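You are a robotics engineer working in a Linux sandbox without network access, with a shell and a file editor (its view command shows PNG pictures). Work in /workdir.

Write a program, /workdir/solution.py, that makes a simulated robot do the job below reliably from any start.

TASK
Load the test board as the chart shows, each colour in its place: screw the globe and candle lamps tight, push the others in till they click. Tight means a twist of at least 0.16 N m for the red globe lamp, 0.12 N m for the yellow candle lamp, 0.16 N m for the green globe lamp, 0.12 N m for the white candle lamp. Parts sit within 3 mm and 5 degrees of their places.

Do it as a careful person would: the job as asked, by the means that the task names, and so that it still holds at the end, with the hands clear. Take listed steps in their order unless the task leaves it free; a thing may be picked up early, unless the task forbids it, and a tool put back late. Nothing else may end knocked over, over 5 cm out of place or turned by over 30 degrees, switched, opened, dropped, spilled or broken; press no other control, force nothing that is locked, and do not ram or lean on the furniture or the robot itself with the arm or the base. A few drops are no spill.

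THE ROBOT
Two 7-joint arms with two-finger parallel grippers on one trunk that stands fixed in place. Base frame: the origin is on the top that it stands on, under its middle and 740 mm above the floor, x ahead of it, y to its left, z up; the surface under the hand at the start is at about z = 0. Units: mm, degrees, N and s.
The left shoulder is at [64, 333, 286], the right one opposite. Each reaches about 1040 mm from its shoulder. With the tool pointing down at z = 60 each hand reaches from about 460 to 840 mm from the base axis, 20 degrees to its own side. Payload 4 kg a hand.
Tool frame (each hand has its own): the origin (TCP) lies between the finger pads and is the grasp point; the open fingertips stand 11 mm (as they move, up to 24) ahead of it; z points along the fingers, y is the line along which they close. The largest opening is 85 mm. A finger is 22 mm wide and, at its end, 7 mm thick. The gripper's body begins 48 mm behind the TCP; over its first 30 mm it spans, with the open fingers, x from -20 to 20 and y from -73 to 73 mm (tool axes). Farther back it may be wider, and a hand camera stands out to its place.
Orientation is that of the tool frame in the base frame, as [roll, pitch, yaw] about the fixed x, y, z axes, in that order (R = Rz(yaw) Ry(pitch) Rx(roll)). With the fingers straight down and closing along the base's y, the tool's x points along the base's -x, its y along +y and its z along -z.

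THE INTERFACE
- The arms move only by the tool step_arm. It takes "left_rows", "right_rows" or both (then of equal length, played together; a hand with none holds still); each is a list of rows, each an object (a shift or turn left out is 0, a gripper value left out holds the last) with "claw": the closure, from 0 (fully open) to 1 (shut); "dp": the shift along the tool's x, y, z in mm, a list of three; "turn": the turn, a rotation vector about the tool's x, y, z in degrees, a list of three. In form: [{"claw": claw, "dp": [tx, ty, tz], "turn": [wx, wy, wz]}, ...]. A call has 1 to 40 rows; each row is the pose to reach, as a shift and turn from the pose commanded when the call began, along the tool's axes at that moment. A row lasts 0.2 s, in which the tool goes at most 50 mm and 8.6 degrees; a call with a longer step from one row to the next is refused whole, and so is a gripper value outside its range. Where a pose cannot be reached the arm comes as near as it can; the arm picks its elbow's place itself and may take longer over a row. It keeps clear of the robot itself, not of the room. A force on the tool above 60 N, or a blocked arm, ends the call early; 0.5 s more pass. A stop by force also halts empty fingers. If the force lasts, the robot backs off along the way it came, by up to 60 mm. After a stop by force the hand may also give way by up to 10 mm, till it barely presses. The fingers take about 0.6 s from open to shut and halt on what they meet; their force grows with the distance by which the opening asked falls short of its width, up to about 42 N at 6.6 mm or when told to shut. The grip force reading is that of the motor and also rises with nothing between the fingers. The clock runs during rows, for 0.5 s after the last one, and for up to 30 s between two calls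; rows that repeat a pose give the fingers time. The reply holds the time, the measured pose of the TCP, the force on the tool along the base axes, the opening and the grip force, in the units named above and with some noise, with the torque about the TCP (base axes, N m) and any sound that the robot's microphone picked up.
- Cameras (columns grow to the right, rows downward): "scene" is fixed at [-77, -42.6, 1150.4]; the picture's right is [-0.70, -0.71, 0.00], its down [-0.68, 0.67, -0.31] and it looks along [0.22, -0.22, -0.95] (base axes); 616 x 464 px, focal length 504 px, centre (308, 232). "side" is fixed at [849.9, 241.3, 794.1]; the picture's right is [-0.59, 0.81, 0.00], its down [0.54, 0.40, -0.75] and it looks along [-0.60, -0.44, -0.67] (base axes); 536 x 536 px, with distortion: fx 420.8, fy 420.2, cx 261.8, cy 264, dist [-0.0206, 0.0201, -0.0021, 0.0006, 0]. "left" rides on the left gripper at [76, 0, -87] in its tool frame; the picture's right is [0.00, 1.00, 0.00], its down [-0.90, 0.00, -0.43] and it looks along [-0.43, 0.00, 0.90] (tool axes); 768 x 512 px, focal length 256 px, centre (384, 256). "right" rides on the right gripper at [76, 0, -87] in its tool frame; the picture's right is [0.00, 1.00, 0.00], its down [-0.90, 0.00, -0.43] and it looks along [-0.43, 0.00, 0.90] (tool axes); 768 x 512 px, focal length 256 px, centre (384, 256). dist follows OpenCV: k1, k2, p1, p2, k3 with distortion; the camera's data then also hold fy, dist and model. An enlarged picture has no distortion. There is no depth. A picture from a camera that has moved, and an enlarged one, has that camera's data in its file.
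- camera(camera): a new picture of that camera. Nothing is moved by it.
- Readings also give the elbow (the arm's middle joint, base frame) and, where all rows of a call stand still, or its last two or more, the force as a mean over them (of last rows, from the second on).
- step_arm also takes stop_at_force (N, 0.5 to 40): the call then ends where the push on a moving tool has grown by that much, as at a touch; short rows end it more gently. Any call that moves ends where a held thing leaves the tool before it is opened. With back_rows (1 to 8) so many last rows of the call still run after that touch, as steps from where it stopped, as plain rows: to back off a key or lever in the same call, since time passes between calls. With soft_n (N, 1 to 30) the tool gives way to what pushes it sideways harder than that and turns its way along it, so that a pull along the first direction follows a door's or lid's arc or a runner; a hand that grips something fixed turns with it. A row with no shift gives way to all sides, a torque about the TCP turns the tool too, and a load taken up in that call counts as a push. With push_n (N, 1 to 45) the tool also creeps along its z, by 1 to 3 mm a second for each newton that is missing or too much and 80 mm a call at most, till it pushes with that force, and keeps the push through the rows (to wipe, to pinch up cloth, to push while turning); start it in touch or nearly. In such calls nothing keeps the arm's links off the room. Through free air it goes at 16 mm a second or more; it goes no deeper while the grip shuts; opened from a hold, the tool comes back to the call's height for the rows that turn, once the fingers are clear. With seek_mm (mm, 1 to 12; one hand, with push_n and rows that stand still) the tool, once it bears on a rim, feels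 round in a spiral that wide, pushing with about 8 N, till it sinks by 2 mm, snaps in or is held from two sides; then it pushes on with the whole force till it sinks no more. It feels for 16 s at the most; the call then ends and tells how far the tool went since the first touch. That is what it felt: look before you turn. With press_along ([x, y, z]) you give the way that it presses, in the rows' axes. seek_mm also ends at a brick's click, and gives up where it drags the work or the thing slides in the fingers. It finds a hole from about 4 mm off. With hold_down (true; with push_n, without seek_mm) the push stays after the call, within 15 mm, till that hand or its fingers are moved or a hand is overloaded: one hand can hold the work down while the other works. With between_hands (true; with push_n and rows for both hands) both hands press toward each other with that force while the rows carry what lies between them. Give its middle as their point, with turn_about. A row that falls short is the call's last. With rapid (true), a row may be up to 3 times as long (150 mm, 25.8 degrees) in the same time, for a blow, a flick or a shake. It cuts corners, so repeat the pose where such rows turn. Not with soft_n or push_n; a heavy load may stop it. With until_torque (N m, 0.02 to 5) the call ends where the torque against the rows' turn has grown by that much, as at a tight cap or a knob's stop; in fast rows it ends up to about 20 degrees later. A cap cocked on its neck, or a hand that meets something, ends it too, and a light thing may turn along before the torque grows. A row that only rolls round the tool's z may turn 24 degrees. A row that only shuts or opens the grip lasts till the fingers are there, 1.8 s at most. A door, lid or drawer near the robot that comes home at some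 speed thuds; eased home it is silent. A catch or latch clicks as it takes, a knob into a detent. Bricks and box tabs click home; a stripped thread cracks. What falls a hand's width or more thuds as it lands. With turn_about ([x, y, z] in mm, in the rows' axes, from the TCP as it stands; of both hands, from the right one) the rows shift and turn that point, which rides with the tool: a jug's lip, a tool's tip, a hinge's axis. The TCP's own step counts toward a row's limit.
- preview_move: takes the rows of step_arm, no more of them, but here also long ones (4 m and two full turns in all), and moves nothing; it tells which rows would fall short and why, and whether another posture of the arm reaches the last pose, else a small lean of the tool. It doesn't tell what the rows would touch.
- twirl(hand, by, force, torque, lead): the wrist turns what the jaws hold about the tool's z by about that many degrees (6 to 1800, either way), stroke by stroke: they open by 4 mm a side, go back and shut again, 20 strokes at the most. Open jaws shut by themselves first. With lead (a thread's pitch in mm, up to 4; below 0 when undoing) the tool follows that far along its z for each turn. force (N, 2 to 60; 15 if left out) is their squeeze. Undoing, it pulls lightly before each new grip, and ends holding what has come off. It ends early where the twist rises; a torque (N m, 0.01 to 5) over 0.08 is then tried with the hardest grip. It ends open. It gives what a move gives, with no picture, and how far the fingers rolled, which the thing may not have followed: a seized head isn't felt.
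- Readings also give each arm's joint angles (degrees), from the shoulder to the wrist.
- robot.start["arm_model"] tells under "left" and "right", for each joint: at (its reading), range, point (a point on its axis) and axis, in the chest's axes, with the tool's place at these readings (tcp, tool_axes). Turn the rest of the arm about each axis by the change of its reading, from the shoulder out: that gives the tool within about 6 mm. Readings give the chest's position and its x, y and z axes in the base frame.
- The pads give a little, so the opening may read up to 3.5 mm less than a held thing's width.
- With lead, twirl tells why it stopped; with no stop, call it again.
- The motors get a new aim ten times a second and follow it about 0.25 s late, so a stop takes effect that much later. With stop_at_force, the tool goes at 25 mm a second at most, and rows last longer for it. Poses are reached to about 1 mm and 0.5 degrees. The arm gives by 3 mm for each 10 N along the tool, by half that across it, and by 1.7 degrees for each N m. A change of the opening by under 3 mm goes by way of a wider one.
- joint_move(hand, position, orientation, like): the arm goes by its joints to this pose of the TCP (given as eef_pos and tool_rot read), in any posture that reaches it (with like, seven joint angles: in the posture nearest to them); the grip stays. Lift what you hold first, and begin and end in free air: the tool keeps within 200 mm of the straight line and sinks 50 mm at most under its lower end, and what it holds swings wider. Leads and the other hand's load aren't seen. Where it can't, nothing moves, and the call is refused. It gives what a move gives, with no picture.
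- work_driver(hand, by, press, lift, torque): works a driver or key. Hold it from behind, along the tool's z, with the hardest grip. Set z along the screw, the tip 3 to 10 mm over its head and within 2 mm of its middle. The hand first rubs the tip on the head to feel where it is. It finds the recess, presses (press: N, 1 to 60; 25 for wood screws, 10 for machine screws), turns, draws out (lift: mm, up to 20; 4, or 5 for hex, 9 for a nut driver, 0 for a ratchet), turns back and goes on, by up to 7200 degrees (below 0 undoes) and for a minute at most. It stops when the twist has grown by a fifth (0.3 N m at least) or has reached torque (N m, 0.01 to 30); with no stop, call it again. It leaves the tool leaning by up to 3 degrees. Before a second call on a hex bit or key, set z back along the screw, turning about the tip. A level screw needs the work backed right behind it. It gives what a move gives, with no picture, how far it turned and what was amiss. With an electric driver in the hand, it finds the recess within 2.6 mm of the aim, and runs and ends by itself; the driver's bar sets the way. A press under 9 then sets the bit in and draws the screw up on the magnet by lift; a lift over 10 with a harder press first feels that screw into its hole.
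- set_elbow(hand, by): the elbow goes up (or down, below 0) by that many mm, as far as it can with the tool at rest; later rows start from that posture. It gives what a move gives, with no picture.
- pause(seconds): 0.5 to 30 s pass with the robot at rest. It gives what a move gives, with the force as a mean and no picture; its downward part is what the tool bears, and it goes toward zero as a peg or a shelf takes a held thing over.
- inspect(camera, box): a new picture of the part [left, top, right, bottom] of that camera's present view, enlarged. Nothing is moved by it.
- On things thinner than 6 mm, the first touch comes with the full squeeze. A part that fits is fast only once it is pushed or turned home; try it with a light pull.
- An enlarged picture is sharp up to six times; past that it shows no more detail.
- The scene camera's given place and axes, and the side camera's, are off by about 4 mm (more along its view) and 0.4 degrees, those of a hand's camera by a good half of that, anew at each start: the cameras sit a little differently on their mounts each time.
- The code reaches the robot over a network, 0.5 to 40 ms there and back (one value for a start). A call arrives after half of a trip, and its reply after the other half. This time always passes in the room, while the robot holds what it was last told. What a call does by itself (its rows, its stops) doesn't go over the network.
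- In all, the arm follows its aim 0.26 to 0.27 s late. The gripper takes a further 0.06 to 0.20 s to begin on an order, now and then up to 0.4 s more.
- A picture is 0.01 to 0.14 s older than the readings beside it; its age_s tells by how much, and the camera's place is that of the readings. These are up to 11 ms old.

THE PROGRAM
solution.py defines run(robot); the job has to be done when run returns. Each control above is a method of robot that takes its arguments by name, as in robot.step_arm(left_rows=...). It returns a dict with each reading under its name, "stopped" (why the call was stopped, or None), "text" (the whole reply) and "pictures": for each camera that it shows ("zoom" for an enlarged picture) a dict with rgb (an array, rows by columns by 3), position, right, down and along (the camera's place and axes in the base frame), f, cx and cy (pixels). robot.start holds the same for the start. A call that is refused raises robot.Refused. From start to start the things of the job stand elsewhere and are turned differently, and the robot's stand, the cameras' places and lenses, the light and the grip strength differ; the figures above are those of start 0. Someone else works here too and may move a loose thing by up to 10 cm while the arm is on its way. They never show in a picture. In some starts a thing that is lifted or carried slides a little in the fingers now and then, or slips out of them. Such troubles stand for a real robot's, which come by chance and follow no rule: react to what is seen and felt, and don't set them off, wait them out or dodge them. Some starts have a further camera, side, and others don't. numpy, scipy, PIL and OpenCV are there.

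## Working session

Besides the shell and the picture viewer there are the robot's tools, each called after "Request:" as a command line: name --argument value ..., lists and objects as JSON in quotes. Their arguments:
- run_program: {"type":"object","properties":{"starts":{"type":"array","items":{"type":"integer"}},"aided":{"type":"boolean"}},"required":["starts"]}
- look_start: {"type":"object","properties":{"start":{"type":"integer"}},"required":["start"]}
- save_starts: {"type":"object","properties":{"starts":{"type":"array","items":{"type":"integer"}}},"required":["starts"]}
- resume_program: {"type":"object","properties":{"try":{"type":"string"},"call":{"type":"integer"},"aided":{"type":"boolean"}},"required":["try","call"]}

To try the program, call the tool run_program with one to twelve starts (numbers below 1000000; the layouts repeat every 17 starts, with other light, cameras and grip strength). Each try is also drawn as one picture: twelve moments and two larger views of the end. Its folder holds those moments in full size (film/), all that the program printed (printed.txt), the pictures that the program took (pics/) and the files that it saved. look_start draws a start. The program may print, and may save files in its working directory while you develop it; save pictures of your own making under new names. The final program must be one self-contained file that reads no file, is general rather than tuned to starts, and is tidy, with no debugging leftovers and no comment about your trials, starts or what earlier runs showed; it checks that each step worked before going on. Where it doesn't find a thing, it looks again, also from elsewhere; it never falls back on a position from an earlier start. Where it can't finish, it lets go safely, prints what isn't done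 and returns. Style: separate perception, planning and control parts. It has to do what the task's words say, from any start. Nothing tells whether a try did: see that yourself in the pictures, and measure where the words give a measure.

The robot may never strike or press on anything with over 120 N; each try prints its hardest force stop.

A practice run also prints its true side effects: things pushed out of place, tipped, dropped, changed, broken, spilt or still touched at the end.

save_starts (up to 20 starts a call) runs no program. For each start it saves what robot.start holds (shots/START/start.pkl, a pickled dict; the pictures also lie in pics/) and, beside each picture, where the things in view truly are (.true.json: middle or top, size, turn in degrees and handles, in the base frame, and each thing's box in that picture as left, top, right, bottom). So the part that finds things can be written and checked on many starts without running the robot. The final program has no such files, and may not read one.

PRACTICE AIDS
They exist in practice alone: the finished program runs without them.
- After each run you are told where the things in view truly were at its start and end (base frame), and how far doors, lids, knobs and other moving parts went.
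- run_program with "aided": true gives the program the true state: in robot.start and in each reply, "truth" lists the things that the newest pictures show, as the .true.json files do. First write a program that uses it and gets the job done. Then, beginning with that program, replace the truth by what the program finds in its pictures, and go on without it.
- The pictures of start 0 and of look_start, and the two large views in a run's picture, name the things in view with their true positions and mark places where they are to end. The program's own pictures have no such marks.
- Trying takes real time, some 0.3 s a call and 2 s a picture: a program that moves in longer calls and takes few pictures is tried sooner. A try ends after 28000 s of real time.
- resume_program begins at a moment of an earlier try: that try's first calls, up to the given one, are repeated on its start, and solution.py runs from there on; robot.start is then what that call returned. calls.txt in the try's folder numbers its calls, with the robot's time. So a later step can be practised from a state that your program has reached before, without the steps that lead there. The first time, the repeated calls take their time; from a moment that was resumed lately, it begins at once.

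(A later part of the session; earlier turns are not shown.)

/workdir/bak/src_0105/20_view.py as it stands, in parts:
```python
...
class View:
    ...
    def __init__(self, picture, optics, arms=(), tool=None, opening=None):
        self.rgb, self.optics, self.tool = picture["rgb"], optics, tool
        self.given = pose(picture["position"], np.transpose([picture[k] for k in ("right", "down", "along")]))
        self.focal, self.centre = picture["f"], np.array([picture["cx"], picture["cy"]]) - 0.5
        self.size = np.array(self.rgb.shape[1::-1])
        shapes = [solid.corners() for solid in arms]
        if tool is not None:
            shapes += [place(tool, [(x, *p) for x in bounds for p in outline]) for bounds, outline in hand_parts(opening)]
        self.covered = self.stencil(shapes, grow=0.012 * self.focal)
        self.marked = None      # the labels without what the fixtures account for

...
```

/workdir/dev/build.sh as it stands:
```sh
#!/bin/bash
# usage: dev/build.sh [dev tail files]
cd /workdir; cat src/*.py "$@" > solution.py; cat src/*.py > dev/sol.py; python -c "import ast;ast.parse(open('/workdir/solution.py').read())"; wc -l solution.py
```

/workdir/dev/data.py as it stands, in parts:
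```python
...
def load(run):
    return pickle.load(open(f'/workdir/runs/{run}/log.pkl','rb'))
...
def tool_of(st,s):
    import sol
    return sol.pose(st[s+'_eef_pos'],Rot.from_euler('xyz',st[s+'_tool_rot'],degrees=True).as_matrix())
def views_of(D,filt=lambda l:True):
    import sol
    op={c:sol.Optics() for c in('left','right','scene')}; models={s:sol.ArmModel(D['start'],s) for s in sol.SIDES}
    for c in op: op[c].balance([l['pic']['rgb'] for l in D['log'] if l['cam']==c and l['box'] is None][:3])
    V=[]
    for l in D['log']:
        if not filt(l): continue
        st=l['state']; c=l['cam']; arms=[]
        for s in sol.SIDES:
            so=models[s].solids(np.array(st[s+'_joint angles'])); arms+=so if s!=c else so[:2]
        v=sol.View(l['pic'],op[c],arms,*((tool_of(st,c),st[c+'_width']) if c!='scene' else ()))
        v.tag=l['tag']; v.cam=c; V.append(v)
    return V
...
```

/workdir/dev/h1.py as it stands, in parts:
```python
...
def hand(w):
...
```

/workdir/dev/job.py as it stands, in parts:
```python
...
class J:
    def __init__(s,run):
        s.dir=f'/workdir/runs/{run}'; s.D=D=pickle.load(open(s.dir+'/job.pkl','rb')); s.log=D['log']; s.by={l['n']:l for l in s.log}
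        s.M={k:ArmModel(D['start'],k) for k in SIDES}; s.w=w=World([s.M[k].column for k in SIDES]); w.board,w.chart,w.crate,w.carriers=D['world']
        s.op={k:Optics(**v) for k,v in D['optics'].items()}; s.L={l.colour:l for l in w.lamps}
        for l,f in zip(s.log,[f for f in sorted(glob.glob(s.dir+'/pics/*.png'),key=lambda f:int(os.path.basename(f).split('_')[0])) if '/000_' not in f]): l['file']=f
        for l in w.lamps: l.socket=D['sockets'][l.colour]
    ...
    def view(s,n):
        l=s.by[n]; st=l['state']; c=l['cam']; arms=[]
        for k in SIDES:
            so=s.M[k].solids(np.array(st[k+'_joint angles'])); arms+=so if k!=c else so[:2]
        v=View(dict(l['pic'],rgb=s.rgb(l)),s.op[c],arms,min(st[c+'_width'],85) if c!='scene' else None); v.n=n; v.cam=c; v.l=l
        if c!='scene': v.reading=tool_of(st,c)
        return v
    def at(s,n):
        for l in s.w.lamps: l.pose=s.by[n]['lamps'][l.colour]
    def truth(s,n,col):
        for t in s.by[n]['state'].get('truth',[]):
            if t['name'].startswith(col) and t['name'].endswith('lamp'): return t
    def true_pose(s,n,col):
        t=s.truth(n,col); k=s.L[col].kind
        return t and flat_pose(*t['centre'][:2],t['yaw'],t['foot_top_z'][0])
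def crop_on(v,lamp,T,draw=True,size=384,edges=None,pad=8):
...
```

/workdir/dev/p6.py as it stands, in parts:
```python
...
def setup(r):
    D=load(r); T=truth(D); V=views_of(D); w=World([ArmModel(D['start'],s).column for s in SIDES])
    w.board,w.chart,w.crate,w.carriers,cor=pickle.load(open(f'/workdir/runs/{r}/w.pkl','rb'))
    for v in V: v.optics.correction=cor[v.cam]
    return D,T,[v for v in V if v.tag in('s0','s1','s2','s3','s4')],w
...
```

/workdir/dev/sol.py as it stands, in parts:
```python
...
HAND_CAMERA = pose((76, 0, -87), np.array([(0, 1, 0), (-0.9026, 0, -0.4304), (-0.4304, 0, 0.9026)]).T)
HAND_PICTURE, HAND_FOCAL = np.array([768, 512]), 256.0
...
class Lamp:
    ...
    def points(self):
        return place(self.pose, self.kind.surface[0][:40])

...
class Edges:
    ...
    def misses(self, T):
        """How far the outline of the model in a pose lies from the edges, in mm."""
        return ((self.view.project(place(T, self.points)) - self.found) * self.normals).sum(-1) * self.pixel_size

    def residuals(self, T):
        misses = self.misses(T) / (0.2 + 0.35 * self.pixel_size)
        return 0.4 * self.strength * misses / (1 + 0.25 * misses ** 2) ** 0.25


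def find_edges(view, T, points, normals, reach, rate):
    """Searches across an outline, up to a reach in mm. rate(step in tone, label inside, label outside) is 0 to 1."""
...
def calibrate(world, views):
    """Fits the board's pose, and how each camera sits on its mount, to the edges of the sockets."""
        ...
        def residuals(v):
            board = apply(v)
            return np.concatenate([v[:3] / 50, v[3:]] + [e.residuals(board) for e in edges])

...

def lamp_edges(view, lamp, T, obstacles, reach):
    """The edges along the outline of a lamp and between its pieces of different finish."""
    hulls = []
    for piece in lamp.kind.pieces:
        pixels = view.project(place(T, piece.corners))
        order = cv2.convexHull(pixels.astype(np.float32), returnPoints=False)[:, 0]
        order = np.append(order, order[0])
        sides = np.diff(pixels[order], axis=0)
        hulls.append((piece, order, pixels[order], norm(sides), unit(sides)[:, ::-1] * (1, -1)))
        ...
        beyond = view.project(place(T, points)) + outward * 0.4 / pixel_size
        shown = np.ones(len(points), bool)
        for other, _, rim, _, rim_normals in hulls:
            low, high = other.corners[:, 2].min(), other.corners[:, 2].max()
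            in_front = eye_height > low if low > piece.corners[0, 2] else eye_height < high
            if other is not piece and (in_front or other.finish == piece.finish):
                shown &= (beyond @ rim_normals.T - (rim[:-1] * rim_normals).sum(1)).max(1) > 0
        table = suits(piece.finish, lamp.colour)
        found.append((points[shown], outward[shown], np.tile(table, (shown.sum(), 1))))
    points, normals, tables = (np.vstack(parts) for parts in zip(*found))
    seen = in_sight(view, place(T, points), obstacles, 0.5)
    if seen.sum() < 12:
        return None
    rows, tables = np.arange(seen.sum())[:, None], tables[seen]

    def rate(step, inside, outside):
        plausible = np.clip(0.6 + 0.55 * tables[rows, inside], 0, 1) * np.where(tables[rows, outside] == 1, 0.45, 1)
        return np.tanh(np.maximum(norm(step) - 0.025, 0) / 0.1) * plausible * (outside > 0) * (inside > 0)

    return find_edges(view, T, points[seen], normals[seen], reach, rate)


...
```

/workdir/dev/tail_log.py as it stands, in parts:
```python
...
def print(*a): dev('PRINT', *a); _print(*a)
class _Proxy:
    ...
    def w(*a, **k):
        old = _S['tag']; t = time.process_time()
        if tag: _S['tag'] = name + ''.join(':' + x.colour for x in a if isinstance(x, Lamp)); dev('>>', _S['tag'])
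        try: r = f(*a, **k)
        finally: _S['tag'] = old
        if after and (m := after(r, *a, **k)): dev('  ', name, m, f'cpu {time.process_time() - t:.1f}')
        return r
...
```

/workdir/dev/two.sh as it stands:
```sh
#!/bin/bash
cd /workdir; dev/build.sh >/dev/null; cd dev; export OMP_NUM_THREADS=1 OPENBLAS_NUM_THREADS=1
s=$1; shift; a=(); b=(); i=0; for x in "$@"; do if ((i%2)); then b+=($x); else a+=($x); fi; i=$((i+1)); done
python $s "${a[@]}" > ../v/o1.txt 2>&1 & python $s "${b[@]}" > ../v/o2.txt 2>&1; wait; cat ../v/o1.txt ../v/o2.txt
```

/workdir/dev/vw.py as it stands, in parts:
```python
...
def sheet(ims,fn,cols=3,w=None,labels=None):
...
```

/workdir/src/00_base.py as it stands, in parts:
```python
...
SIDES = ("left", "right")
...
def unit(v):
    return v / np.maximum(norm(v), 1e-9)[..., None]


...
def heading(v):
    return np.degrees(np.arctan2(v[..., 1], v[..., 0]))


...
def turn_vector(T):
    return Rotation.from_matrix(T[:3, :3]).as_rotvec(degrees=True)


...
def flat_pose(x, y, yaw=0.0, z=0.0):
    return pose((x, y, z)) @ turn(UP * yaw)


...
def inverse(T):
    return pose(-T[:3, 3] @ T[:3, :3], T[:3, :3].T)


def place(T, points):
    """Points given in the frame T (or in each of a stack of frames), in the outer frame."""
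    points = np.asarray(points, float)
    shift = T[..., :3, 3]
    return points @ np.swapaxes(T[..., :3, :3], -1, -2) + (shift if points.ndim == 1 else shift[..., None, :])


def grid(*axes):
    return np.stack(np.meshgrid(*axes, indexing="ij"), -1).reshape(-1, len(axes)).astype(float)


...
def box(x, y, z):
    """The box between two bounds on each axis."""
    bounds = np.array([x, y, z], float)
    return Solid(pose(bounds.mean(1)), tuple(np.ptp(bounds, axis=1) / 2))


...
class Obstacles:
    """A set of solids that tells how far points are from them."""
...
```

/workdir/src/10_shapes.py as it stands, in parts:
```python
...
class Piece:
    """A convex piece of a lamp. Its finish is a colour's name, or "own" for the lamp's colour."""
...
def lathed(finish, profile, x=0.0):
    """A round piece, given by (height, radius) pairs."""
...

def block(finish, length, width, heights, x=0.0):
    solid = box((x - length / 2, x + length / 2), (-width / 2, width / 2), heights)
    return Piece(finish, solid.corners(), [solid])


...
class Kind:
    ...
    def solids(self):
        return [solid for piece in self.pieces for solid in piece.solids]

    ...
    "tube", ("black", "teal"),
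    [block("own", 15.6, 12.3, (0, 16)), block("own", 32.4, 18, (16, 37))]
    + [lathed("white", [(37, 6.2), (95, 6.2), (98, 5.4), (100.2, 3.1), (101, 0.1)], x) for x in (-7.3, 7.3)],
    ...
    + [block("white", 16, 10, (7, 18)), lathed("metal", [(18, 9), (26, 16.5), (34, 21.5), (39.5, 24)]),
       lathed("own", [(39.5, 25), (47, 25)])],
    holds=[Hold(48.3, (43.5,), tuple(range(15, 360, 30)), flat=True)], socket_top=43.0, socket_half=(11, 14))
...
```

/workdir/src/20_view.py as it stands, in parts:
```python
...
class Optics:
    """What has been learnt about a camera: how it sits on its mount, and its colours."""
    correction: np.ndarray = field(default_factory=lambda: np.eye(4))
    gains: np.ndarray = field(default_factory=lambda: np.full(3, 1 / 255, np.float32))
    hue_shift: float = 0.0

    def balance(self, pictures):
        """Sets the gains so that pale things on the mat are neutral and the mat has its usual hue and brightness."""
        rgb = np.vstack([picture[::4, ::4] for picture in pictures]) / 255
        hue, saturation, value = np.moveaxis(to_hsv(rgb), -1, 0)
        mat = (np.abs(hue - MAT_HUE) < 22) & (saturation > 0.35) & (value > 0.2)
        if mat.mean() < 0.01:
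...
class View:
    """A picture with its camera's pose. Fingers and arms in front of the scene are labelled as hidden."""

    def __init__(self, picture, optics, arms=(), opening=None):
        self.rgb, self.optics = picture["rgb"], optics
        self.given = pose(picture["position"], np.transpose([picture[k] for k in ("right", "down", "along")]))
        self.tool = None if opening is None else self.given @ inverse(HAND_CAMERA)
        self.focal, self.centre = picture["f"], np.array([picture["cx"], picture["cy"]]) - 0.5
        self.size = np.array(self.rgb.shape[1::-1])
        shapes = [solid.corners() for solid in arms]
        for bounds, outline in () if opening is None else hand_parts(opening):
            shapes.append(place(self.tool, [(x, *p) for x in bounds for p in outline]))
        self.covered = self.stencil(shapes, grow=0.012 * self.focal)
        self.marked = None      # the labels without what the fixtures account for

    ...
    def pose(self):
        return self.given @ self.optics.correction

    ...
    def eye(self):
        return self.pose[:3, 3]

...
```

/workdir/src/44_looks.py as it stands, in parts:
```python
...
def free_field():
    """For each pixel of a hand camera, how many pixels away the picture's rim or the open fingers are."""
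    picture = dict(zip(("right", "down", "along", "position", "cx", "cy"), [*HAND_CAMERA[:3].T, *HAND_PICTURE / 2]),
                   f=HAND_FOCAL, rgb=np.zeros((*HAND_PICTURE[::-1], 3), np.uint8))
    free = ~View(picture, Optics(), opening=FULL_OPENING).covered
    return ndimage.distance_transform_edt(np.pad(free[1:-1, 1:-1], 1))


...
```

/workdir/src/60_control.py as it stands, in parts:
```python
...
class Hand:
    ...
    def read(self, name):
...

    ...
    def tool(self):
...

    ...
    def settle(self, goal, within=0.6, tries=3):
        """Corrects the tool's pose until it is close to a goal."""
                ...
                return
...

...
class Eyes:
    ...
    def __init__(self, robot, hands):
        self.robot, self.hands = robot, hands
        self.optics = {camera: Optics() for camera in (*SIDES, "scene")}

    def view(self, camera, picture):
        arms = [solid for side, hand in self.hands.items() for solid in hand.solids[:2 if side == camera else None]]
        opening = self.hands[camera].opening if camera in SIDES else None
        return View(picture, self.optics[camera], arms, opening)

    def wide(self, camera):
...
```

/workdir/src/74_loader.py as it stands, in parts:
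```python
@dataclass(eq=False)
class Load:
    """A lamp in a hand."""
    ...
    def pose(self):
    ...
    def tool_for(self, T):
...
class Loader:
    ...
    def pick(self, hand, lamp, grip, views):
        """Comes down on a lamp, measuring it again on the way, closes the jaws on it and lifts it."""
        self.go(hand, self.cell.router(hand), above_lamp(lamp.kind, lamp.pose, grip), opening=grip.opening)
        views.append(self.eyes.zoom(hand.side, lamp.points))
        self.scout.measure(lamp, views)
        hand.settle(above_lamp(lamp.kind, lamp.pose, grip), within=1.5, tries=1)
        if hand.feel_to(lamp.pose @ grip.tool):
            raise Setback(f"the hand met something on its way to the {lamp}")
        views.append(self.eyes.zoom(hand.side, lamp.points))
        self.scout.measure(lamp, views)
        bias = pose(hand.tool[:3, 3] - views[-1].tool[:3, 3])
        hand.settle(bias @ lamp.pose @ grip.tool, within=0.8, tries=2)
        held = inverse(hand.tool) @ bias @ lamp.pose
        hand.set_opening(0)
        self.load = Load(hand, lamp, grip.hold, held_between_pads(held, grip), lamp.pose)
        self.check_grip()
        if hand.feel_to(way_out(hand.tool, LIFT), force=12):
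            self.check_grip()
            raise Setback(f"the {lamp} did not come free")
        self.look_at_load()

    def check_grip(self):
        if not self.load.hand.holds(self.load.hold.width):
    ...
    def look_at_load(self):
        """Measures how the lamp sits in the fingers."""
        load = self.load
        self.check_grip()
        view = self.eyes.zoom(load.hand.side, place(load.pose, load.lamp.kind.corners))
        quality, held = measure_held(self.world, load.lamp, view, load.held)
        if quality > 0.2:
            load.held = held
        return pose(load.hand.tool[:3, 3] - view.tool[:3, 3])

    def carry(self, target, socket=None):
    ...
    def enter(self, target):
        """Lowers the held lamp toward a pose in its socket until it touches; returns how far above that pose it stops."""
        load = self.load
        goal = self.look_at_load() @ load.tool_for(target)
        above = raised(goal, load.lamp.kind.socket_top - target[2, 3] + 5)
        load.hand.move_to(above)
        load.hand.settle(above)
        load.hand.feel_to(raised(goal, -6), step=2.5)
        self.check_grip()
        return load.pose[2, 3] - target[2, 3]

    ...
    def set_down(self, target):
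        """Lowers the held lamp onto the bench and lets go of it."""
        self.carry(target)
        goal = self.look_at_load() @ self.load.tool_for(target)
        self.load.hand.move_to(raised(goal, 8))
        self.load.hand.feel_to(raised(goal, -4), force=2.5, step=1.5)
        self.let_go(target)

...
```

```bash
cd /workdir; python - <<'E'
p='/workdir/src/20_view.py'; s=open(p).read()
s=s.replace('''    correction: np.ndarray = field(default_factory=lambda: np.eye(4))
''','''    mount: np.ndarray       # its given pose on the tool, or in the room
    correction: np.ndarray = field(default_factory=lambda: np.eye(4))
''')
s=s.replace('''    def __init__(self, picture, optics, arms=(), opening=None):
        self.rgb, self.optics = picture["rgb"], optics
        self.given = pose(picture["position"], np.transpose([picture[k] for k in ("right", "down", "along")]))
        self.tool = None if opening is None else self.given @ inverse(HAND_CAMERA)
''','''    def __init__(self, picture, optics, arms=(), tool=np.eye(4), opening=None):
        self.rgb, self.optics, self.tool = picture["rgb"], optics, tool
''').replace("return self.given @ self.optics.correction","return self.tool @ self.optics.mount @ self.optics.correction").replace("place(self.tool, [(x, *p)","place(tool, [(x, *p)")
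s=s.replace('''@dataclass(eq=False)
class Optics:''','''def camera_pose(picture):
    return pose(picture["position"], np.transpose([picture[k] for k in ("right", "down", "along")]))


@dataclass(eq=False)
class Optics:''')
open(p,'w').write(s)
p='/workdir/src/44_looks.py'; s=open(p).read()
s=s.replace('''    picture = dict(zip(("right", "down", "along", "position", "cx", "cy"), [*HAND_CAMERA[:3].T, *HAND_PICTURE / 2]),
                   f=HAND_FOCAL, rgb=np.zeros((*HAND_PICTURE[::-1], 3), np.uint8))
    free = ~View(picture, Optics(), opening''','''    picture = dict(f=HAND_FOCAL, cx=HAND_PICTURE[0] / 2, cy=HAND_PICTURE[1] / 2, rgb=np.zeros((*HAND_PICTURE[::-1], 3)))
    free = ~View(picture, Optics(HAND_CAMERA), opening''')
open(p,'w').write(s)
p='/workdir/src/60_control.py'; s=open(p).read()
s=s.replace('''        self.optics = {camera: Optics() for camera in (*SIDES, "scene")}
''','''        self.optics = {side: Optics(HAND_CAMERA) for side in SIDES}
        self.optics["scene"] = Optics(camera_pose(robot.start["pictures"]["scene"]))
''').replace('''        opening = self.hands[camera].opening if camera in SIDES else None
        return View(picture, self.optics[camera], arms, opening)
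''','''        carrier = (self.hands[camera].tool, self.hands[camera].opening) if camera in SIDES else ()
        return View(picture, self.optics[camera], arms, *carrier)
''')
open(p,'w').write(s)
p='/workdir/src/74_loader.py'; s=open(p).read()
s=s.replace('''        bias = pose(hand.tool[:3, 3] - views[-1].tool[:3, 3])
        hand.settle(bias @ lamp.pose @ grip.tool, within=0.8, tries=2)
        held = inverse(hand.tool) @ bias @ lamp.pose
''','''        hand.settle(lamp.pose @ grip.tool, within=0.8, tries=2)
        held = inverse(hand.tool) @ lamp.pose
''').replace('''        return pose(load.hand.tool[:3, 3] - view.tool[:3, 3])
''','').replace('''        goal = self.look_at_load() @ load.tool_for(target)
''','''        self.look_at_load()
        goal = load.tool_for(target)
''').replace('''        goal = self.look_at_load() @ self.load.tool_for(target)
''','''        self.look_at_load()
        goal = self.load.tool_for(target)
''')
open(p,'w').write(s)
p='/workdir/dev/data.py'; s=open(p).read()
s=s.replace("op={c:sol.Optics() for c in('left','right','scene')}","op={c:sol.Optics(sol.HAND_CAMERA if c!='scene' else sol.camera_pose([l for l in D['log'] if l['cam']=='scene'][0]['pic'])) for c in('left','right','scene')}")
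open(p,'w').write(s)
p='/workdir/dev/job.py'; s=open(p).read()
s=s.replace("s.op={k:Optics(**v) for k,v in D['optics'].items()}","s.op={k:Optics(**{'mount':HAND_CAMERA if k!='scene' else camera_pose([l for l in s.log if l['cam']=='scene'][0]['pic']),**v}) for k,v in D['optics'].items()}")
s=s.replace("min(st[c+'_width'],85) if c!='scene' else None)","*((tool_of(st,c),min(st[c+'_width'],85)) if c!='scene' else ()))")
open(p,'w').write(s)
E
cat > dev/f2.py <<'E'
from p6 import *
np.set_printoptions(precision=2,suppress=True,linewidth=200)
for r in sys.argv[1:]:
    r='009_start'+r; D,T,_,w=setup(r); V=views_of(D); calibrate(w,V); op={v.cam:v.optics for v in V}
    print(r,w.board[:2,3],heading(w.board[:3,0]).round(2),*[np.r_[HAND_CAMERA[:3,:3]@op[k].correction[:3,3],turn_vector(op[k].correction)] for k in SIDES])
    pickle.dump((w.board,w.chart,w.crate,w.carriers,{k:o.correction for k,o in op.items()}),open(f'/workdir/runs/{r}/w.pkl','wb'))
E
dev/two.sh f2.py 1 3 4 5 6 8 9 11 12 14 15 16
```

```text
009_start1 [ 286.91 -150.09] -0.01 [-0.97 -0.36  0.35 -0.15  0.06  0.07] [ 0.5  -0.7  -2.07 -0.15  0.08  0.04]
009_start4 [ 287.03 -150.13] -0.01 [-1.29 -0.5   3.63  0.21  0.25  0.15] [ 0.96 -1.91 -0.57  0.13  0.03 -0.26]
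009_start6 [ 287.05 -250.01] -0.01 [-1.08  1.11  2.6   0.09 -0.1  -0.37] [ 3.58  1.6  -1.19 -0.04 -0.11  0.01]
009_start9 [ 287.04 -150.11] 0.0 [ 1.67  0.83  0.5   0.07  0.02 -0.01] [ 0.38 -1.53  1.3   0.14  0.04  0.14]
009_start12 [287.04 149.9 ] -0.05 [-0.2   2.46  0.8  -0.31 -0.06 -0.03] [3.64 0.42 0.34 0.03 0.12 0.12]
009_start15 [286.89  49.86] -0.01 [ 0.14  2.35  2.37  0.09 -0.19 -0.1 ] [-0.51 -2.91 -3.21 -0.12 -0.01  0.  ]
009_start3 [286.97 199.89] -0.01 [-4.49  1.1   1.74  0.06 -0.17 -0.25] [ 0.48 -3.45 -2.84  0.02 -0.26  0.04]
009_start5 [286.92 199.94] -0.02 [-1.07  1.07 -0.96  0.03  0.13  0.31] [ 2.21  1.   -4.35  0.33 -0.07 -0.03]
009_start8 [286.84 249.91] -0.01 [ 0.35  3.45 -0.83  0.02 -0.13  0.05] [-0.11  1.58  0.58 -0.04 -0.03  0.1 ]
009_start11 [286.93  99.92] 0.01 [ 0.59 -0.18 -2.14 -0.14  0.23  0.38] [ 3.27  3.   -2.04  0.02  0.22  0.07]
009_start14 [287.05 149.93] -0.05 [-1.02  2.85  0.07 -0.19  0.01 -0.03] [ 0.67 -0.07 -3.86 -0.03  0.02 -0.11]
009_start16 [286.89  -0.08] -0.01 [ 0.74 -0.92  2.08 -0.06  0.04 -0.05] [ 0.95  2.65 -1.2   0.15  0.13 -0.05]
```

```bash
cd /workdir/dev; python - <<'E'
from job import *
j=J('010_start0'); ns=[l['n'] for l in j.log if l['n']<109 and l['tag'] in('overview','board_views','survey')]
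for l in j.w.lamps: l.pose=None
calibrate(j.w,[j.view(n) for n in ns]); print(j.w.board[:2,3])
j.D['optics']={k:vars(o) for k,o in j.op.items()}; j.D['world']=(j.w.board,*j.D['world'][1:]); pickle.dump(j.D,open(j.dir+'/job.pkl','wb'))
ims=[]
for n,c in ((308,'black'),(314,'black'),(318,'black'),(345,'teal'),(355,'teal'),(357,'teal')):
    v=j.view(n); T=j.true_pose(n,c); ims+=[crop_on(v,j.L[c],T,False),crop_on(v,j.L[c],T)]
sheet(ims,'../v/a.png',4)
ims=[]
for n,c in ((537,'red'),(547,'red'),(585,'green'),(597,'green'),(98,'yellow'),(110,'yellow'),(286,'purple'),(289,'purple')):
    v=j.view(n); T=j.true_pose(n,c); ims+=[crop_on(v,j.L[c],T,False),crop_on(v,j.L[c],T)]
sheet(ims,'../v/b.png',4)
E
```

```text
[ 287. -250.]
```

View /workdir/v/a.png

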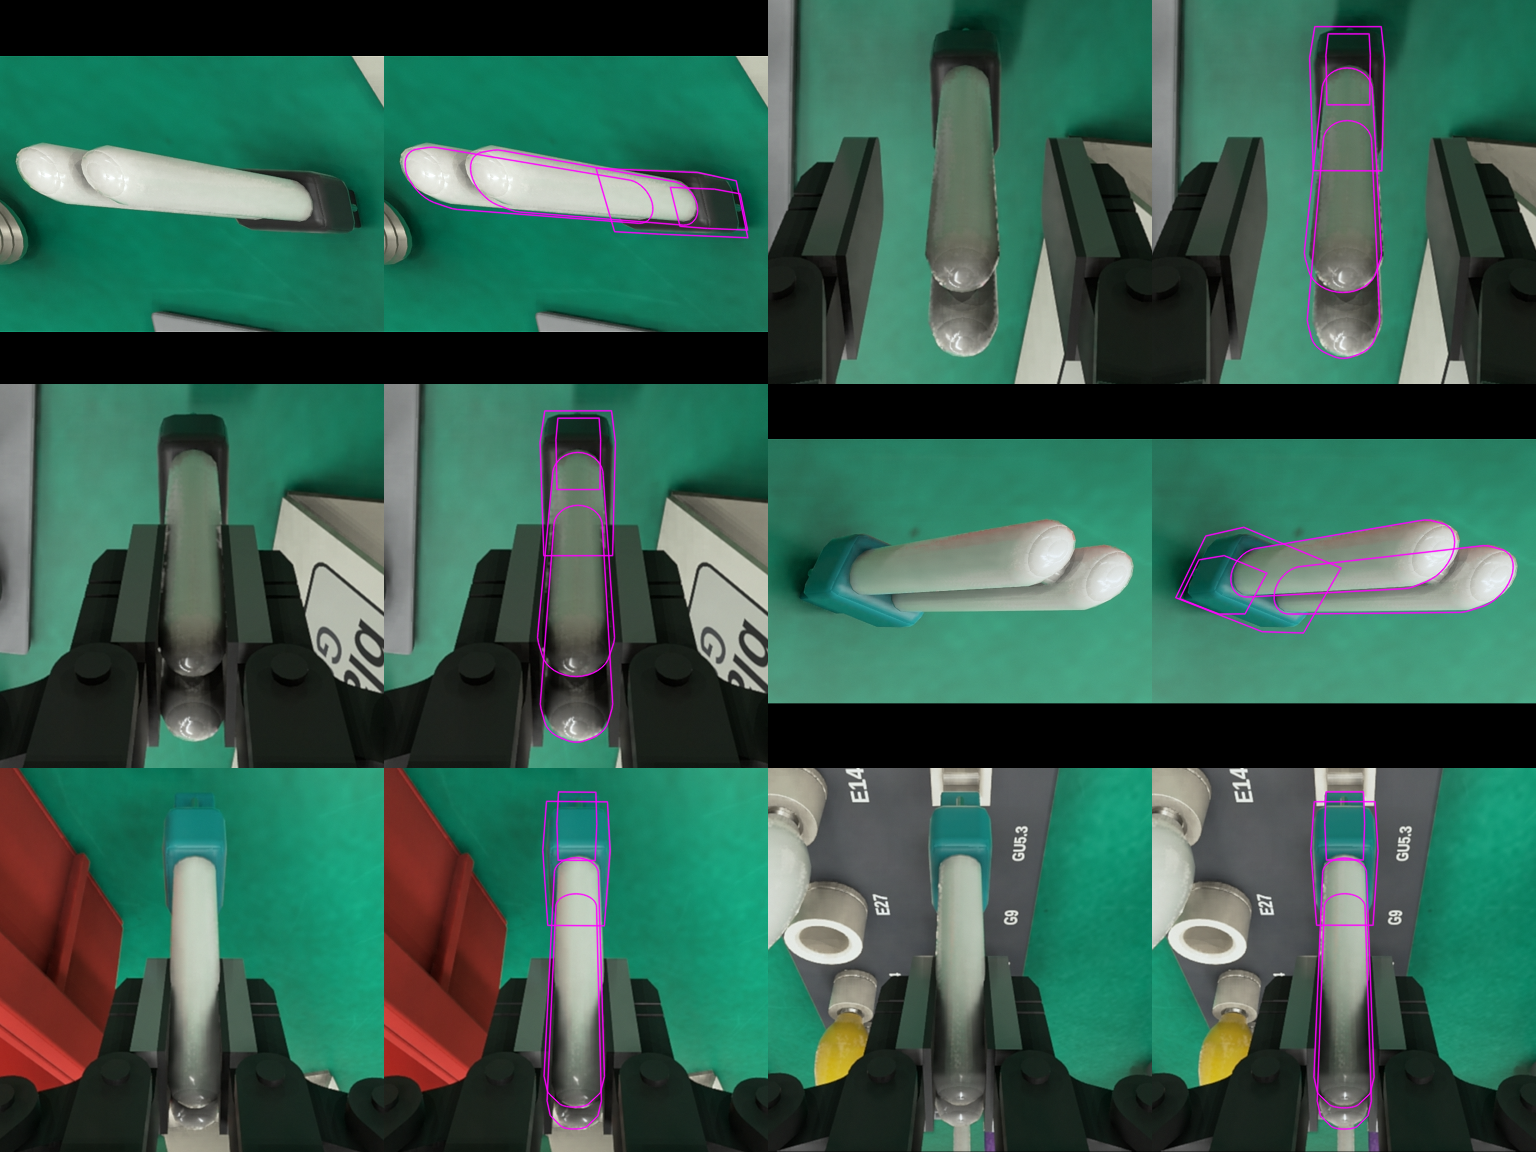

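View /workdir/v/b.png

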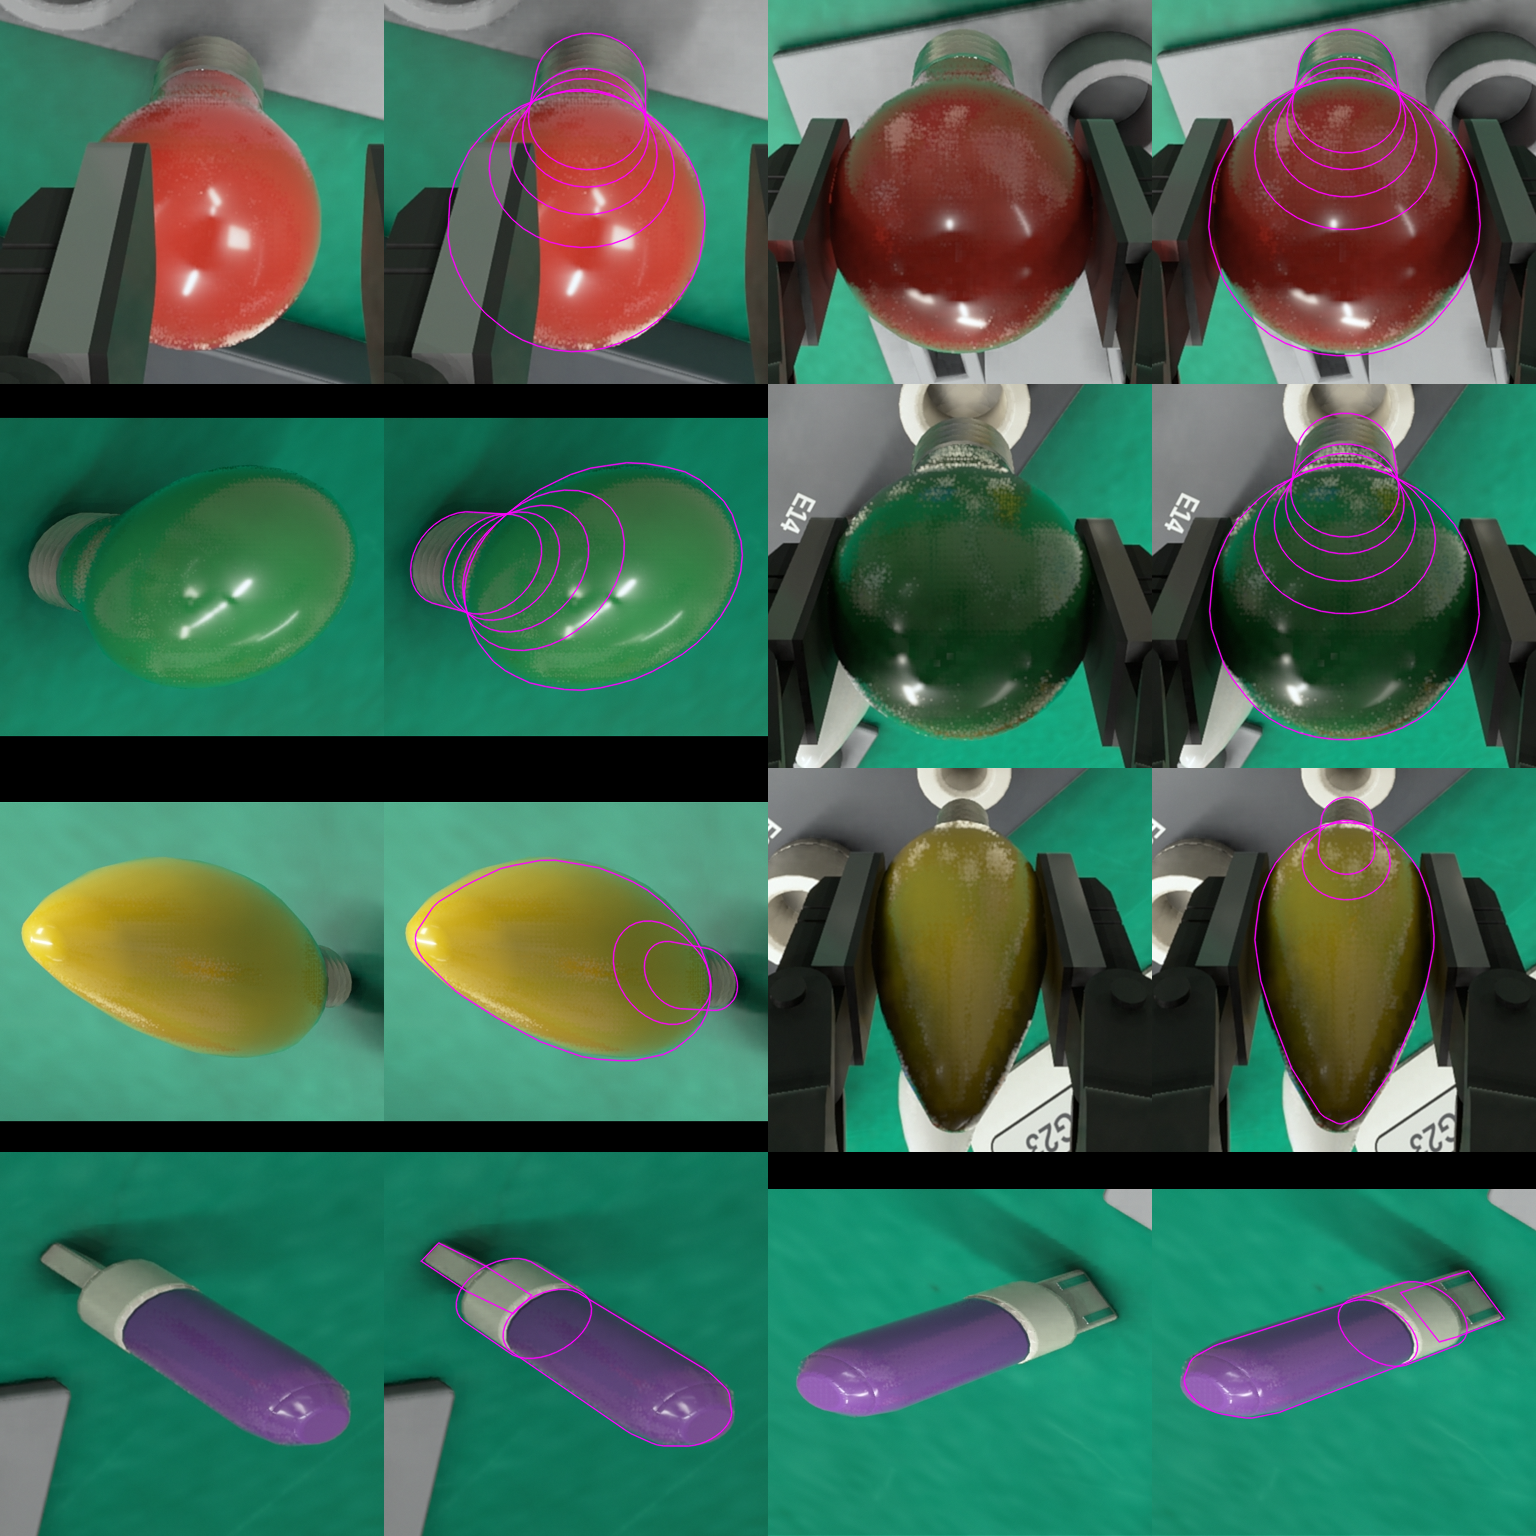

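```bash
cd /workdir; python - <<'E'
p='/workdir/src/10_shapes.py'; s=open(p).read()
s=s.replace('''def block(finish, length, width, heights, x=0.0):
    solid = box((x - length / 2, x + length / 2), (-width / 2, width / 2), heights)
    return Piece(finish, solid.corners(), [solid])
''','''def block(finish, length, width, heights, x=0.0, rounding=0.0):
    solid = box((x - length / 2, x + length / 2), (-width / 2, width / 2), heights)
    outward = unit(grid(*[(0, 1, 2)] * 3)[1:]) if rounding else np.zeros((1, 3))
    corners = (solid.half + rounding * (outward - 1)) * grid(*[(-1, 1)] * 3)[:, None]
    return Piece(finish, place(solid.pose, corners.reshape(-1, 3)), [solid])
''')
s=s.replace('block("own", 32.4, 18, (16, 37))','block("own", 32.4, 18, (16, 37), rounding=3.0)')
s=s.replace('''lathed("own", [(39.5, 25), (47, 25)])],''','''lathed("own", [(39.3, 24.8), (46.2, 24.8)]), lathed("metal", [(46.2, 24.6), (46.9, 24.6)]),
       lathed("own", [(46.9, 22.3), (47, 22.3)])],''')
open(p,'w').write(s)
E
dev/build.sh; cat > dev/m1.py <<'E'
from job import *
import inspect
np.set_printoptions(precision=2,suppress=True,linewidth=200)
# dev copy of lamp_edges that also returns the corner indices
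src=inspect.getsource(sol.lamp_edges).replace('def lamp_edges','def le')
src=src.replace("found.append((points[shown], outward[shown],","k=np.searchsorted(ends, along, 'right') - 1; off=sum(len(q.corners) for q in lamp.kind.pieces[:lamp.kind.pieces.index(piece)]); ix=np.column_stack([order[k]+off,order[k+1]+off,(along-ends[k])/lengths[k]])\n        found.append((ix[shown], points[shown], outward[shown],")
src=src.replace("points, normals, tables = (","ix, points, normals, tables = (").replace("return find_edges(view, T, points[seen], normals[seen], reach, rate)","e=find_edges(view, T, points[seen], normals[seen], reach, rate); e.ix=ix[seen]; return e")
exec(src)
def prof(f,k,x=0.): return ('L',f,np.array(k,float),x)
SH={'globe':[prof('metal',[(0,4.5),(1.5,5.5),(4,9),(7,12),(8.5,13),(26,13)]),prof('own',[(26,13),(32,13.7)]),prof('own',[(32,13.7),(40,15.5)]),prof('own',[(40,15.5),(47,19)]),prof('own',[(47,19),(55,22.7),(59.5,24.1),(64,24.5),(70,23.7),(75,21.5),(80,18),(85,11.5),(87.3,5.5),(88,.1)])],
'candle':[prof('metal',[(0,3),(3,4.3),(6,6.3),(8,6.9),(23,6.9)]),prof('own',[(23,8.2),(29,10.3)]),prof('own',[(29,10.3),(37,15),(44,17),(50,17.5),(58,17),(66,15),(75,11.7),(84,8),(91,4.5),(93.5,2.8),(94.5,.5)])],
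'tube':[('B','own',np.array([15.6,12.3,0,16,0.]),0),('B','own',np.array([32.4,18,16,37,3.]),0),('T','white',np.array([(37,6.2),(95,6.2),(98,5.4),(100.2,3.1),(101,.1),(7.3,0)]),0)],
'capsule':[('B','white',np.array([13,5,0,12.5,0]),0),prof('white',[(12.5,8.4),(24,8.4)]),prof('own',[(24,8),(50,8),(53.5,7.3),(56.2,5.2),(57.6,2.6),(58,.1)])],
'spot':[('P','metal',np.zeros(1),0),('B','white',np.array([16,10,7,18,0.]),0),prof('metal',[(18,9),(26,16.5),(34,21.5),(39.3,24)]),prof('own',[(39.3,24.8),(46.2,24.8)]),prof('metal',[(46.2,24.6),(46.9,24.6)]),prof('own',[(46.9,22.3),(47,22.3)])]}
def build(name,d):
    out=[];i=0;txt=[]
    for t,f,k,x in SH[name]:
        r0=k[4] if t=='B' else 0
        k=k+d[i:i+k.size].reshape(k.shape); i+=k.size; txt.append((f,np.round(k,1).tolist()))
        if t=='L': out.append(lathed(f,k))
        if t=='T': out+=[lathed(f,k[:-1],s*k[-1,0]) for s in(-1,1)]
        if t=='B': out.append(block(f,k[0],k[1],k[2:4],rounding=k[4] if r0 else 0))
        if t=='P': out+=[block(f,1.6,1.6,(0,7),x) for x in(-2.65,2.65)]
    return out,txt
def groups(j,name):
    G={}
    for l in j.log:
        if l['key']!='zoom' or l['held']: continue
        tag=l['tag'].split(':')
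        if tag[0] not in('examine','pick','confirm'): continue
        c=tag[1]; t=j.truth(l['n'],c) or (c=='pink' and j.truth(l['n'],'purple'))
        if not t or t['tilt'] or j.L[c].kind.name!=name: continue
        G.setdefault((c,tuple(t['centre']),t['yaw']),[]).append((l['n'],t))
    return G
for name in sys.argv[2:]:
  data=[]
  for run in sys.argv[1].split(','):
    j=J(run)
    for (c,ce,yaw),vs in groups(j,name).items():
        t=vs[0][1]; j.at(vs[0][0]); ob=Obstacles(j.w.solids(without=[j.L[c]]))
        data.append((j.L[c],flat_pose(*ce[:2],yaw,t['foot_top_z'][0]),[j.view(n) for n,_ in vs[:6]],ob))
  nd=sum(k.size for _,_,k,_ in SH[name]); x=np.zeros(nd+3*len(data)); kind=data[0][0].kind
  for it,reach in enumerate((2,1.5,1,1,.8)):
    kind.pieces=build(name,x[:nd])[0]
    P=lambda x,i:data[i][1]@flat_pose(*x[nd+3*i:nd+3*i+3])
    E=[(i,e) for i,(l,T,V,ob) in enumerate(data) for v in V if (e:=le(v,l,P(x,i),ob,reach))]
    def res(x):
        C=np.vstack([p.corners for p in build(name,x[:nd])[0]]); R=[x[:nd]/.5,x[nd:]/.35]
        for i,e in E:
            e.points=C[e.ix[:,0].astype(int)]*(1-e.ix[:,2:])+C[e.ix[:,1].astype(int)]*e.ix[:,2:]; R.append(e.residuals(P(x,i)))
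        return np.concatenate(R)
    x=least_squares(res,x,max_nfev=4).x; res(x)
    print(name,len(E),np.mean(np.concatenate([e.strength*np.exp(-(e.misses(P(x,i))/(.5+.5*e.pixel_size))**2) for i,e in E])).round(2),end='; ')
  print(x[nd:]); [print('  ',t) for t in build(name,x[:nd])[1]]
  sheet([crop_on(e.view,data[i][0],P(x,i),True,320,e) for i,e in E][:20],f'../v/m_{name}.png',5)
E
cd dev; (python m1.py 010_start0 globe tube > ../v/o1.txt 2>&1 & python m1.py 010_start0 spot candle capsule; wait; cat ../v/o1.txt)
```

```text
2070 solution.py
spot 9 0.51; spot 9 0.61; spot 9 0.59; spot 9 0.57; spot 9 0.57; [-0.1   0.12 -0.02  0.13  0.24 -0.01  0.01  0.24  0.  ]
   ('metal', [0.0])
   ('white', [15.6, 9.8, 7.5, 18.0, -0.0])
   ('metal', [[17.7, 9.3], [25.6, 16.9], [34.1, 21.4], [39.3, 24.0]])
   ('own', [[39.5, 25.2], [46.5, 25.2]])
   ('metal', [[46.2, 24.6], [47.0, 25.1]])
   ('own', [[46.9, 22.3], [47.0, 22.3]])
candle 8 0.63; candle 8 0.64; candle 8 0.65; candle 8 0.66; candle 8 0.66; [ 0.26  0.53 -0.02  0.15  0.01 -0.    0.04  0.17 -0.01 -0.24  0.3   0.  ]
   ('metal', [[0.0, 3.0], [3.0, 4.3], [6.1, 6.1], [8.0, 6.9], [23.0, 6.9]])
   ('own', [[23.1, 8.1], [29.0, 10.3]])
   ('own', [[29.0, 10.3], [37.0, 15.1], [43.8, 17.1], [50.0, 17.4], [58.2, 16.8], [66.0, 15.1], [75.1, 12.3], [84.3, 8.5], [91.2, 4.8], [93.7, 3.3], [94.5, 0.5]])
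globe 11 0.34; globe 11 0.35; globe 11 0.37; globe 11 0.37; globe 11 0.37; [ 0.25 -0.09  0.01 -0.13 -0.5  -0.01  0.37 -0.46  0.01  0.11  0.37  0.01]
   ('metal', [[0.0, 4.5], [1.5, 5.5], [4.0, 9.0], [7.0, 12.0], [8.5, 13.0], [26.0, 13.0]])
   ('own', [[25.9, 13.2], [32.0, 13.7]])
   ('own', [[32.0, 13.7], [40.0, 15.5]])
   ('own', [[40.0, 15.5], [46.9, 19.2]])
   ('own', [[46.9, 19.1], [55.0, 22.7], [59.3, 23.9], [64.1, 24.0], [69.5, 22.7], [74.5, 20.6], [79.4, 17.3], [84.8, 11.3], [87.3, 5.5], [88.0, 0.1]])
tube 11 0.69; tube 11 0.71; tube 11 0.71; tube 11 0.71; tube 11 0.72; [-0.39  0.72  0.21  0.1   0.34  0.09 -0.38 -0.27 -0.12 -0.43 -0.42  0.08  0.04  0.1   0.02]
   ('own', [15.6, 12.4, 0.1, 16.0, 0.0])
   ('own', [31.9, 17.5, 16.0, 36.6, 3.9])
   ('white', [[36.1, 6.0], [95.2, 6.1], [98.7, 5.0], [100.2, 3.2], [101.0, 0.1], [7.2, -0.0]])Traceback (most recent call last):
  File "/workdir/dev/m1.py", line 53, in <module>
    print(name,len(E),np.mean(np.concatenate([e.strength*np.exp(-(e.misses(P(x,i))/(.5+.5*e.pixel_size))**2) for i,e in E])).round(2),end='; ')
                              ~~~~~~~~~~~~~~^^^^^^^^^^^^^^^^^^^^^^^^^^^^^^^^^^^^^^^^^^^^^^^^^^^^^^^^^^^^^^^^^^^^^^^^^^^^^^^
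ValueError: need at least one array to concatenate
```

```bash
cd /workdir && ls && wc -l src/*.py && cat dev/build.sh && ls runs | tail -30
```

```text
bak
dev
mont.py
mont2.py
pics
runs
shots
solution.py
src
start0
tools_ls.py
v
   171 src/00_base.py
   211 src/10_shapes.py
    62 src/15_world.py
   124 src/20_view.py
   178 src/22_search.py
   165 src/24_fit.py
    80 src/26_lamps.py
    45 src/28_measure.py
    12 src/40_head.py
    96 src/41_arm.py
    97 src/42_route.py
    68 src/44_looks.py
   141 src/46_grasps.py
    57 src/48_sockets.py
   140 src/60_control.py
   158 src/70_scout.py
   227 src/74_loader.py
    38 src/78_run.py
  2070 total
#!/bin/bash
# usage: dev/build.sh [dev tail files]
cd /workdir; cat src/*.py "$@" > solution.py; cat src/*.py > dev/sol.py; python -c "import ast;ast.parse(open('/workdir/solution.py').read())"; wc -l solution.py
002_start0
004_start0
005_start0
006_start0
007_start0
008_start1
008_start3
008_start5
008_start6
009_start1
009_start11
009_start12
009_start14
009_start15
009_start16
009_start3
009_start4
009_start5
009_start6
009_start8
009_start9
010_start0
```

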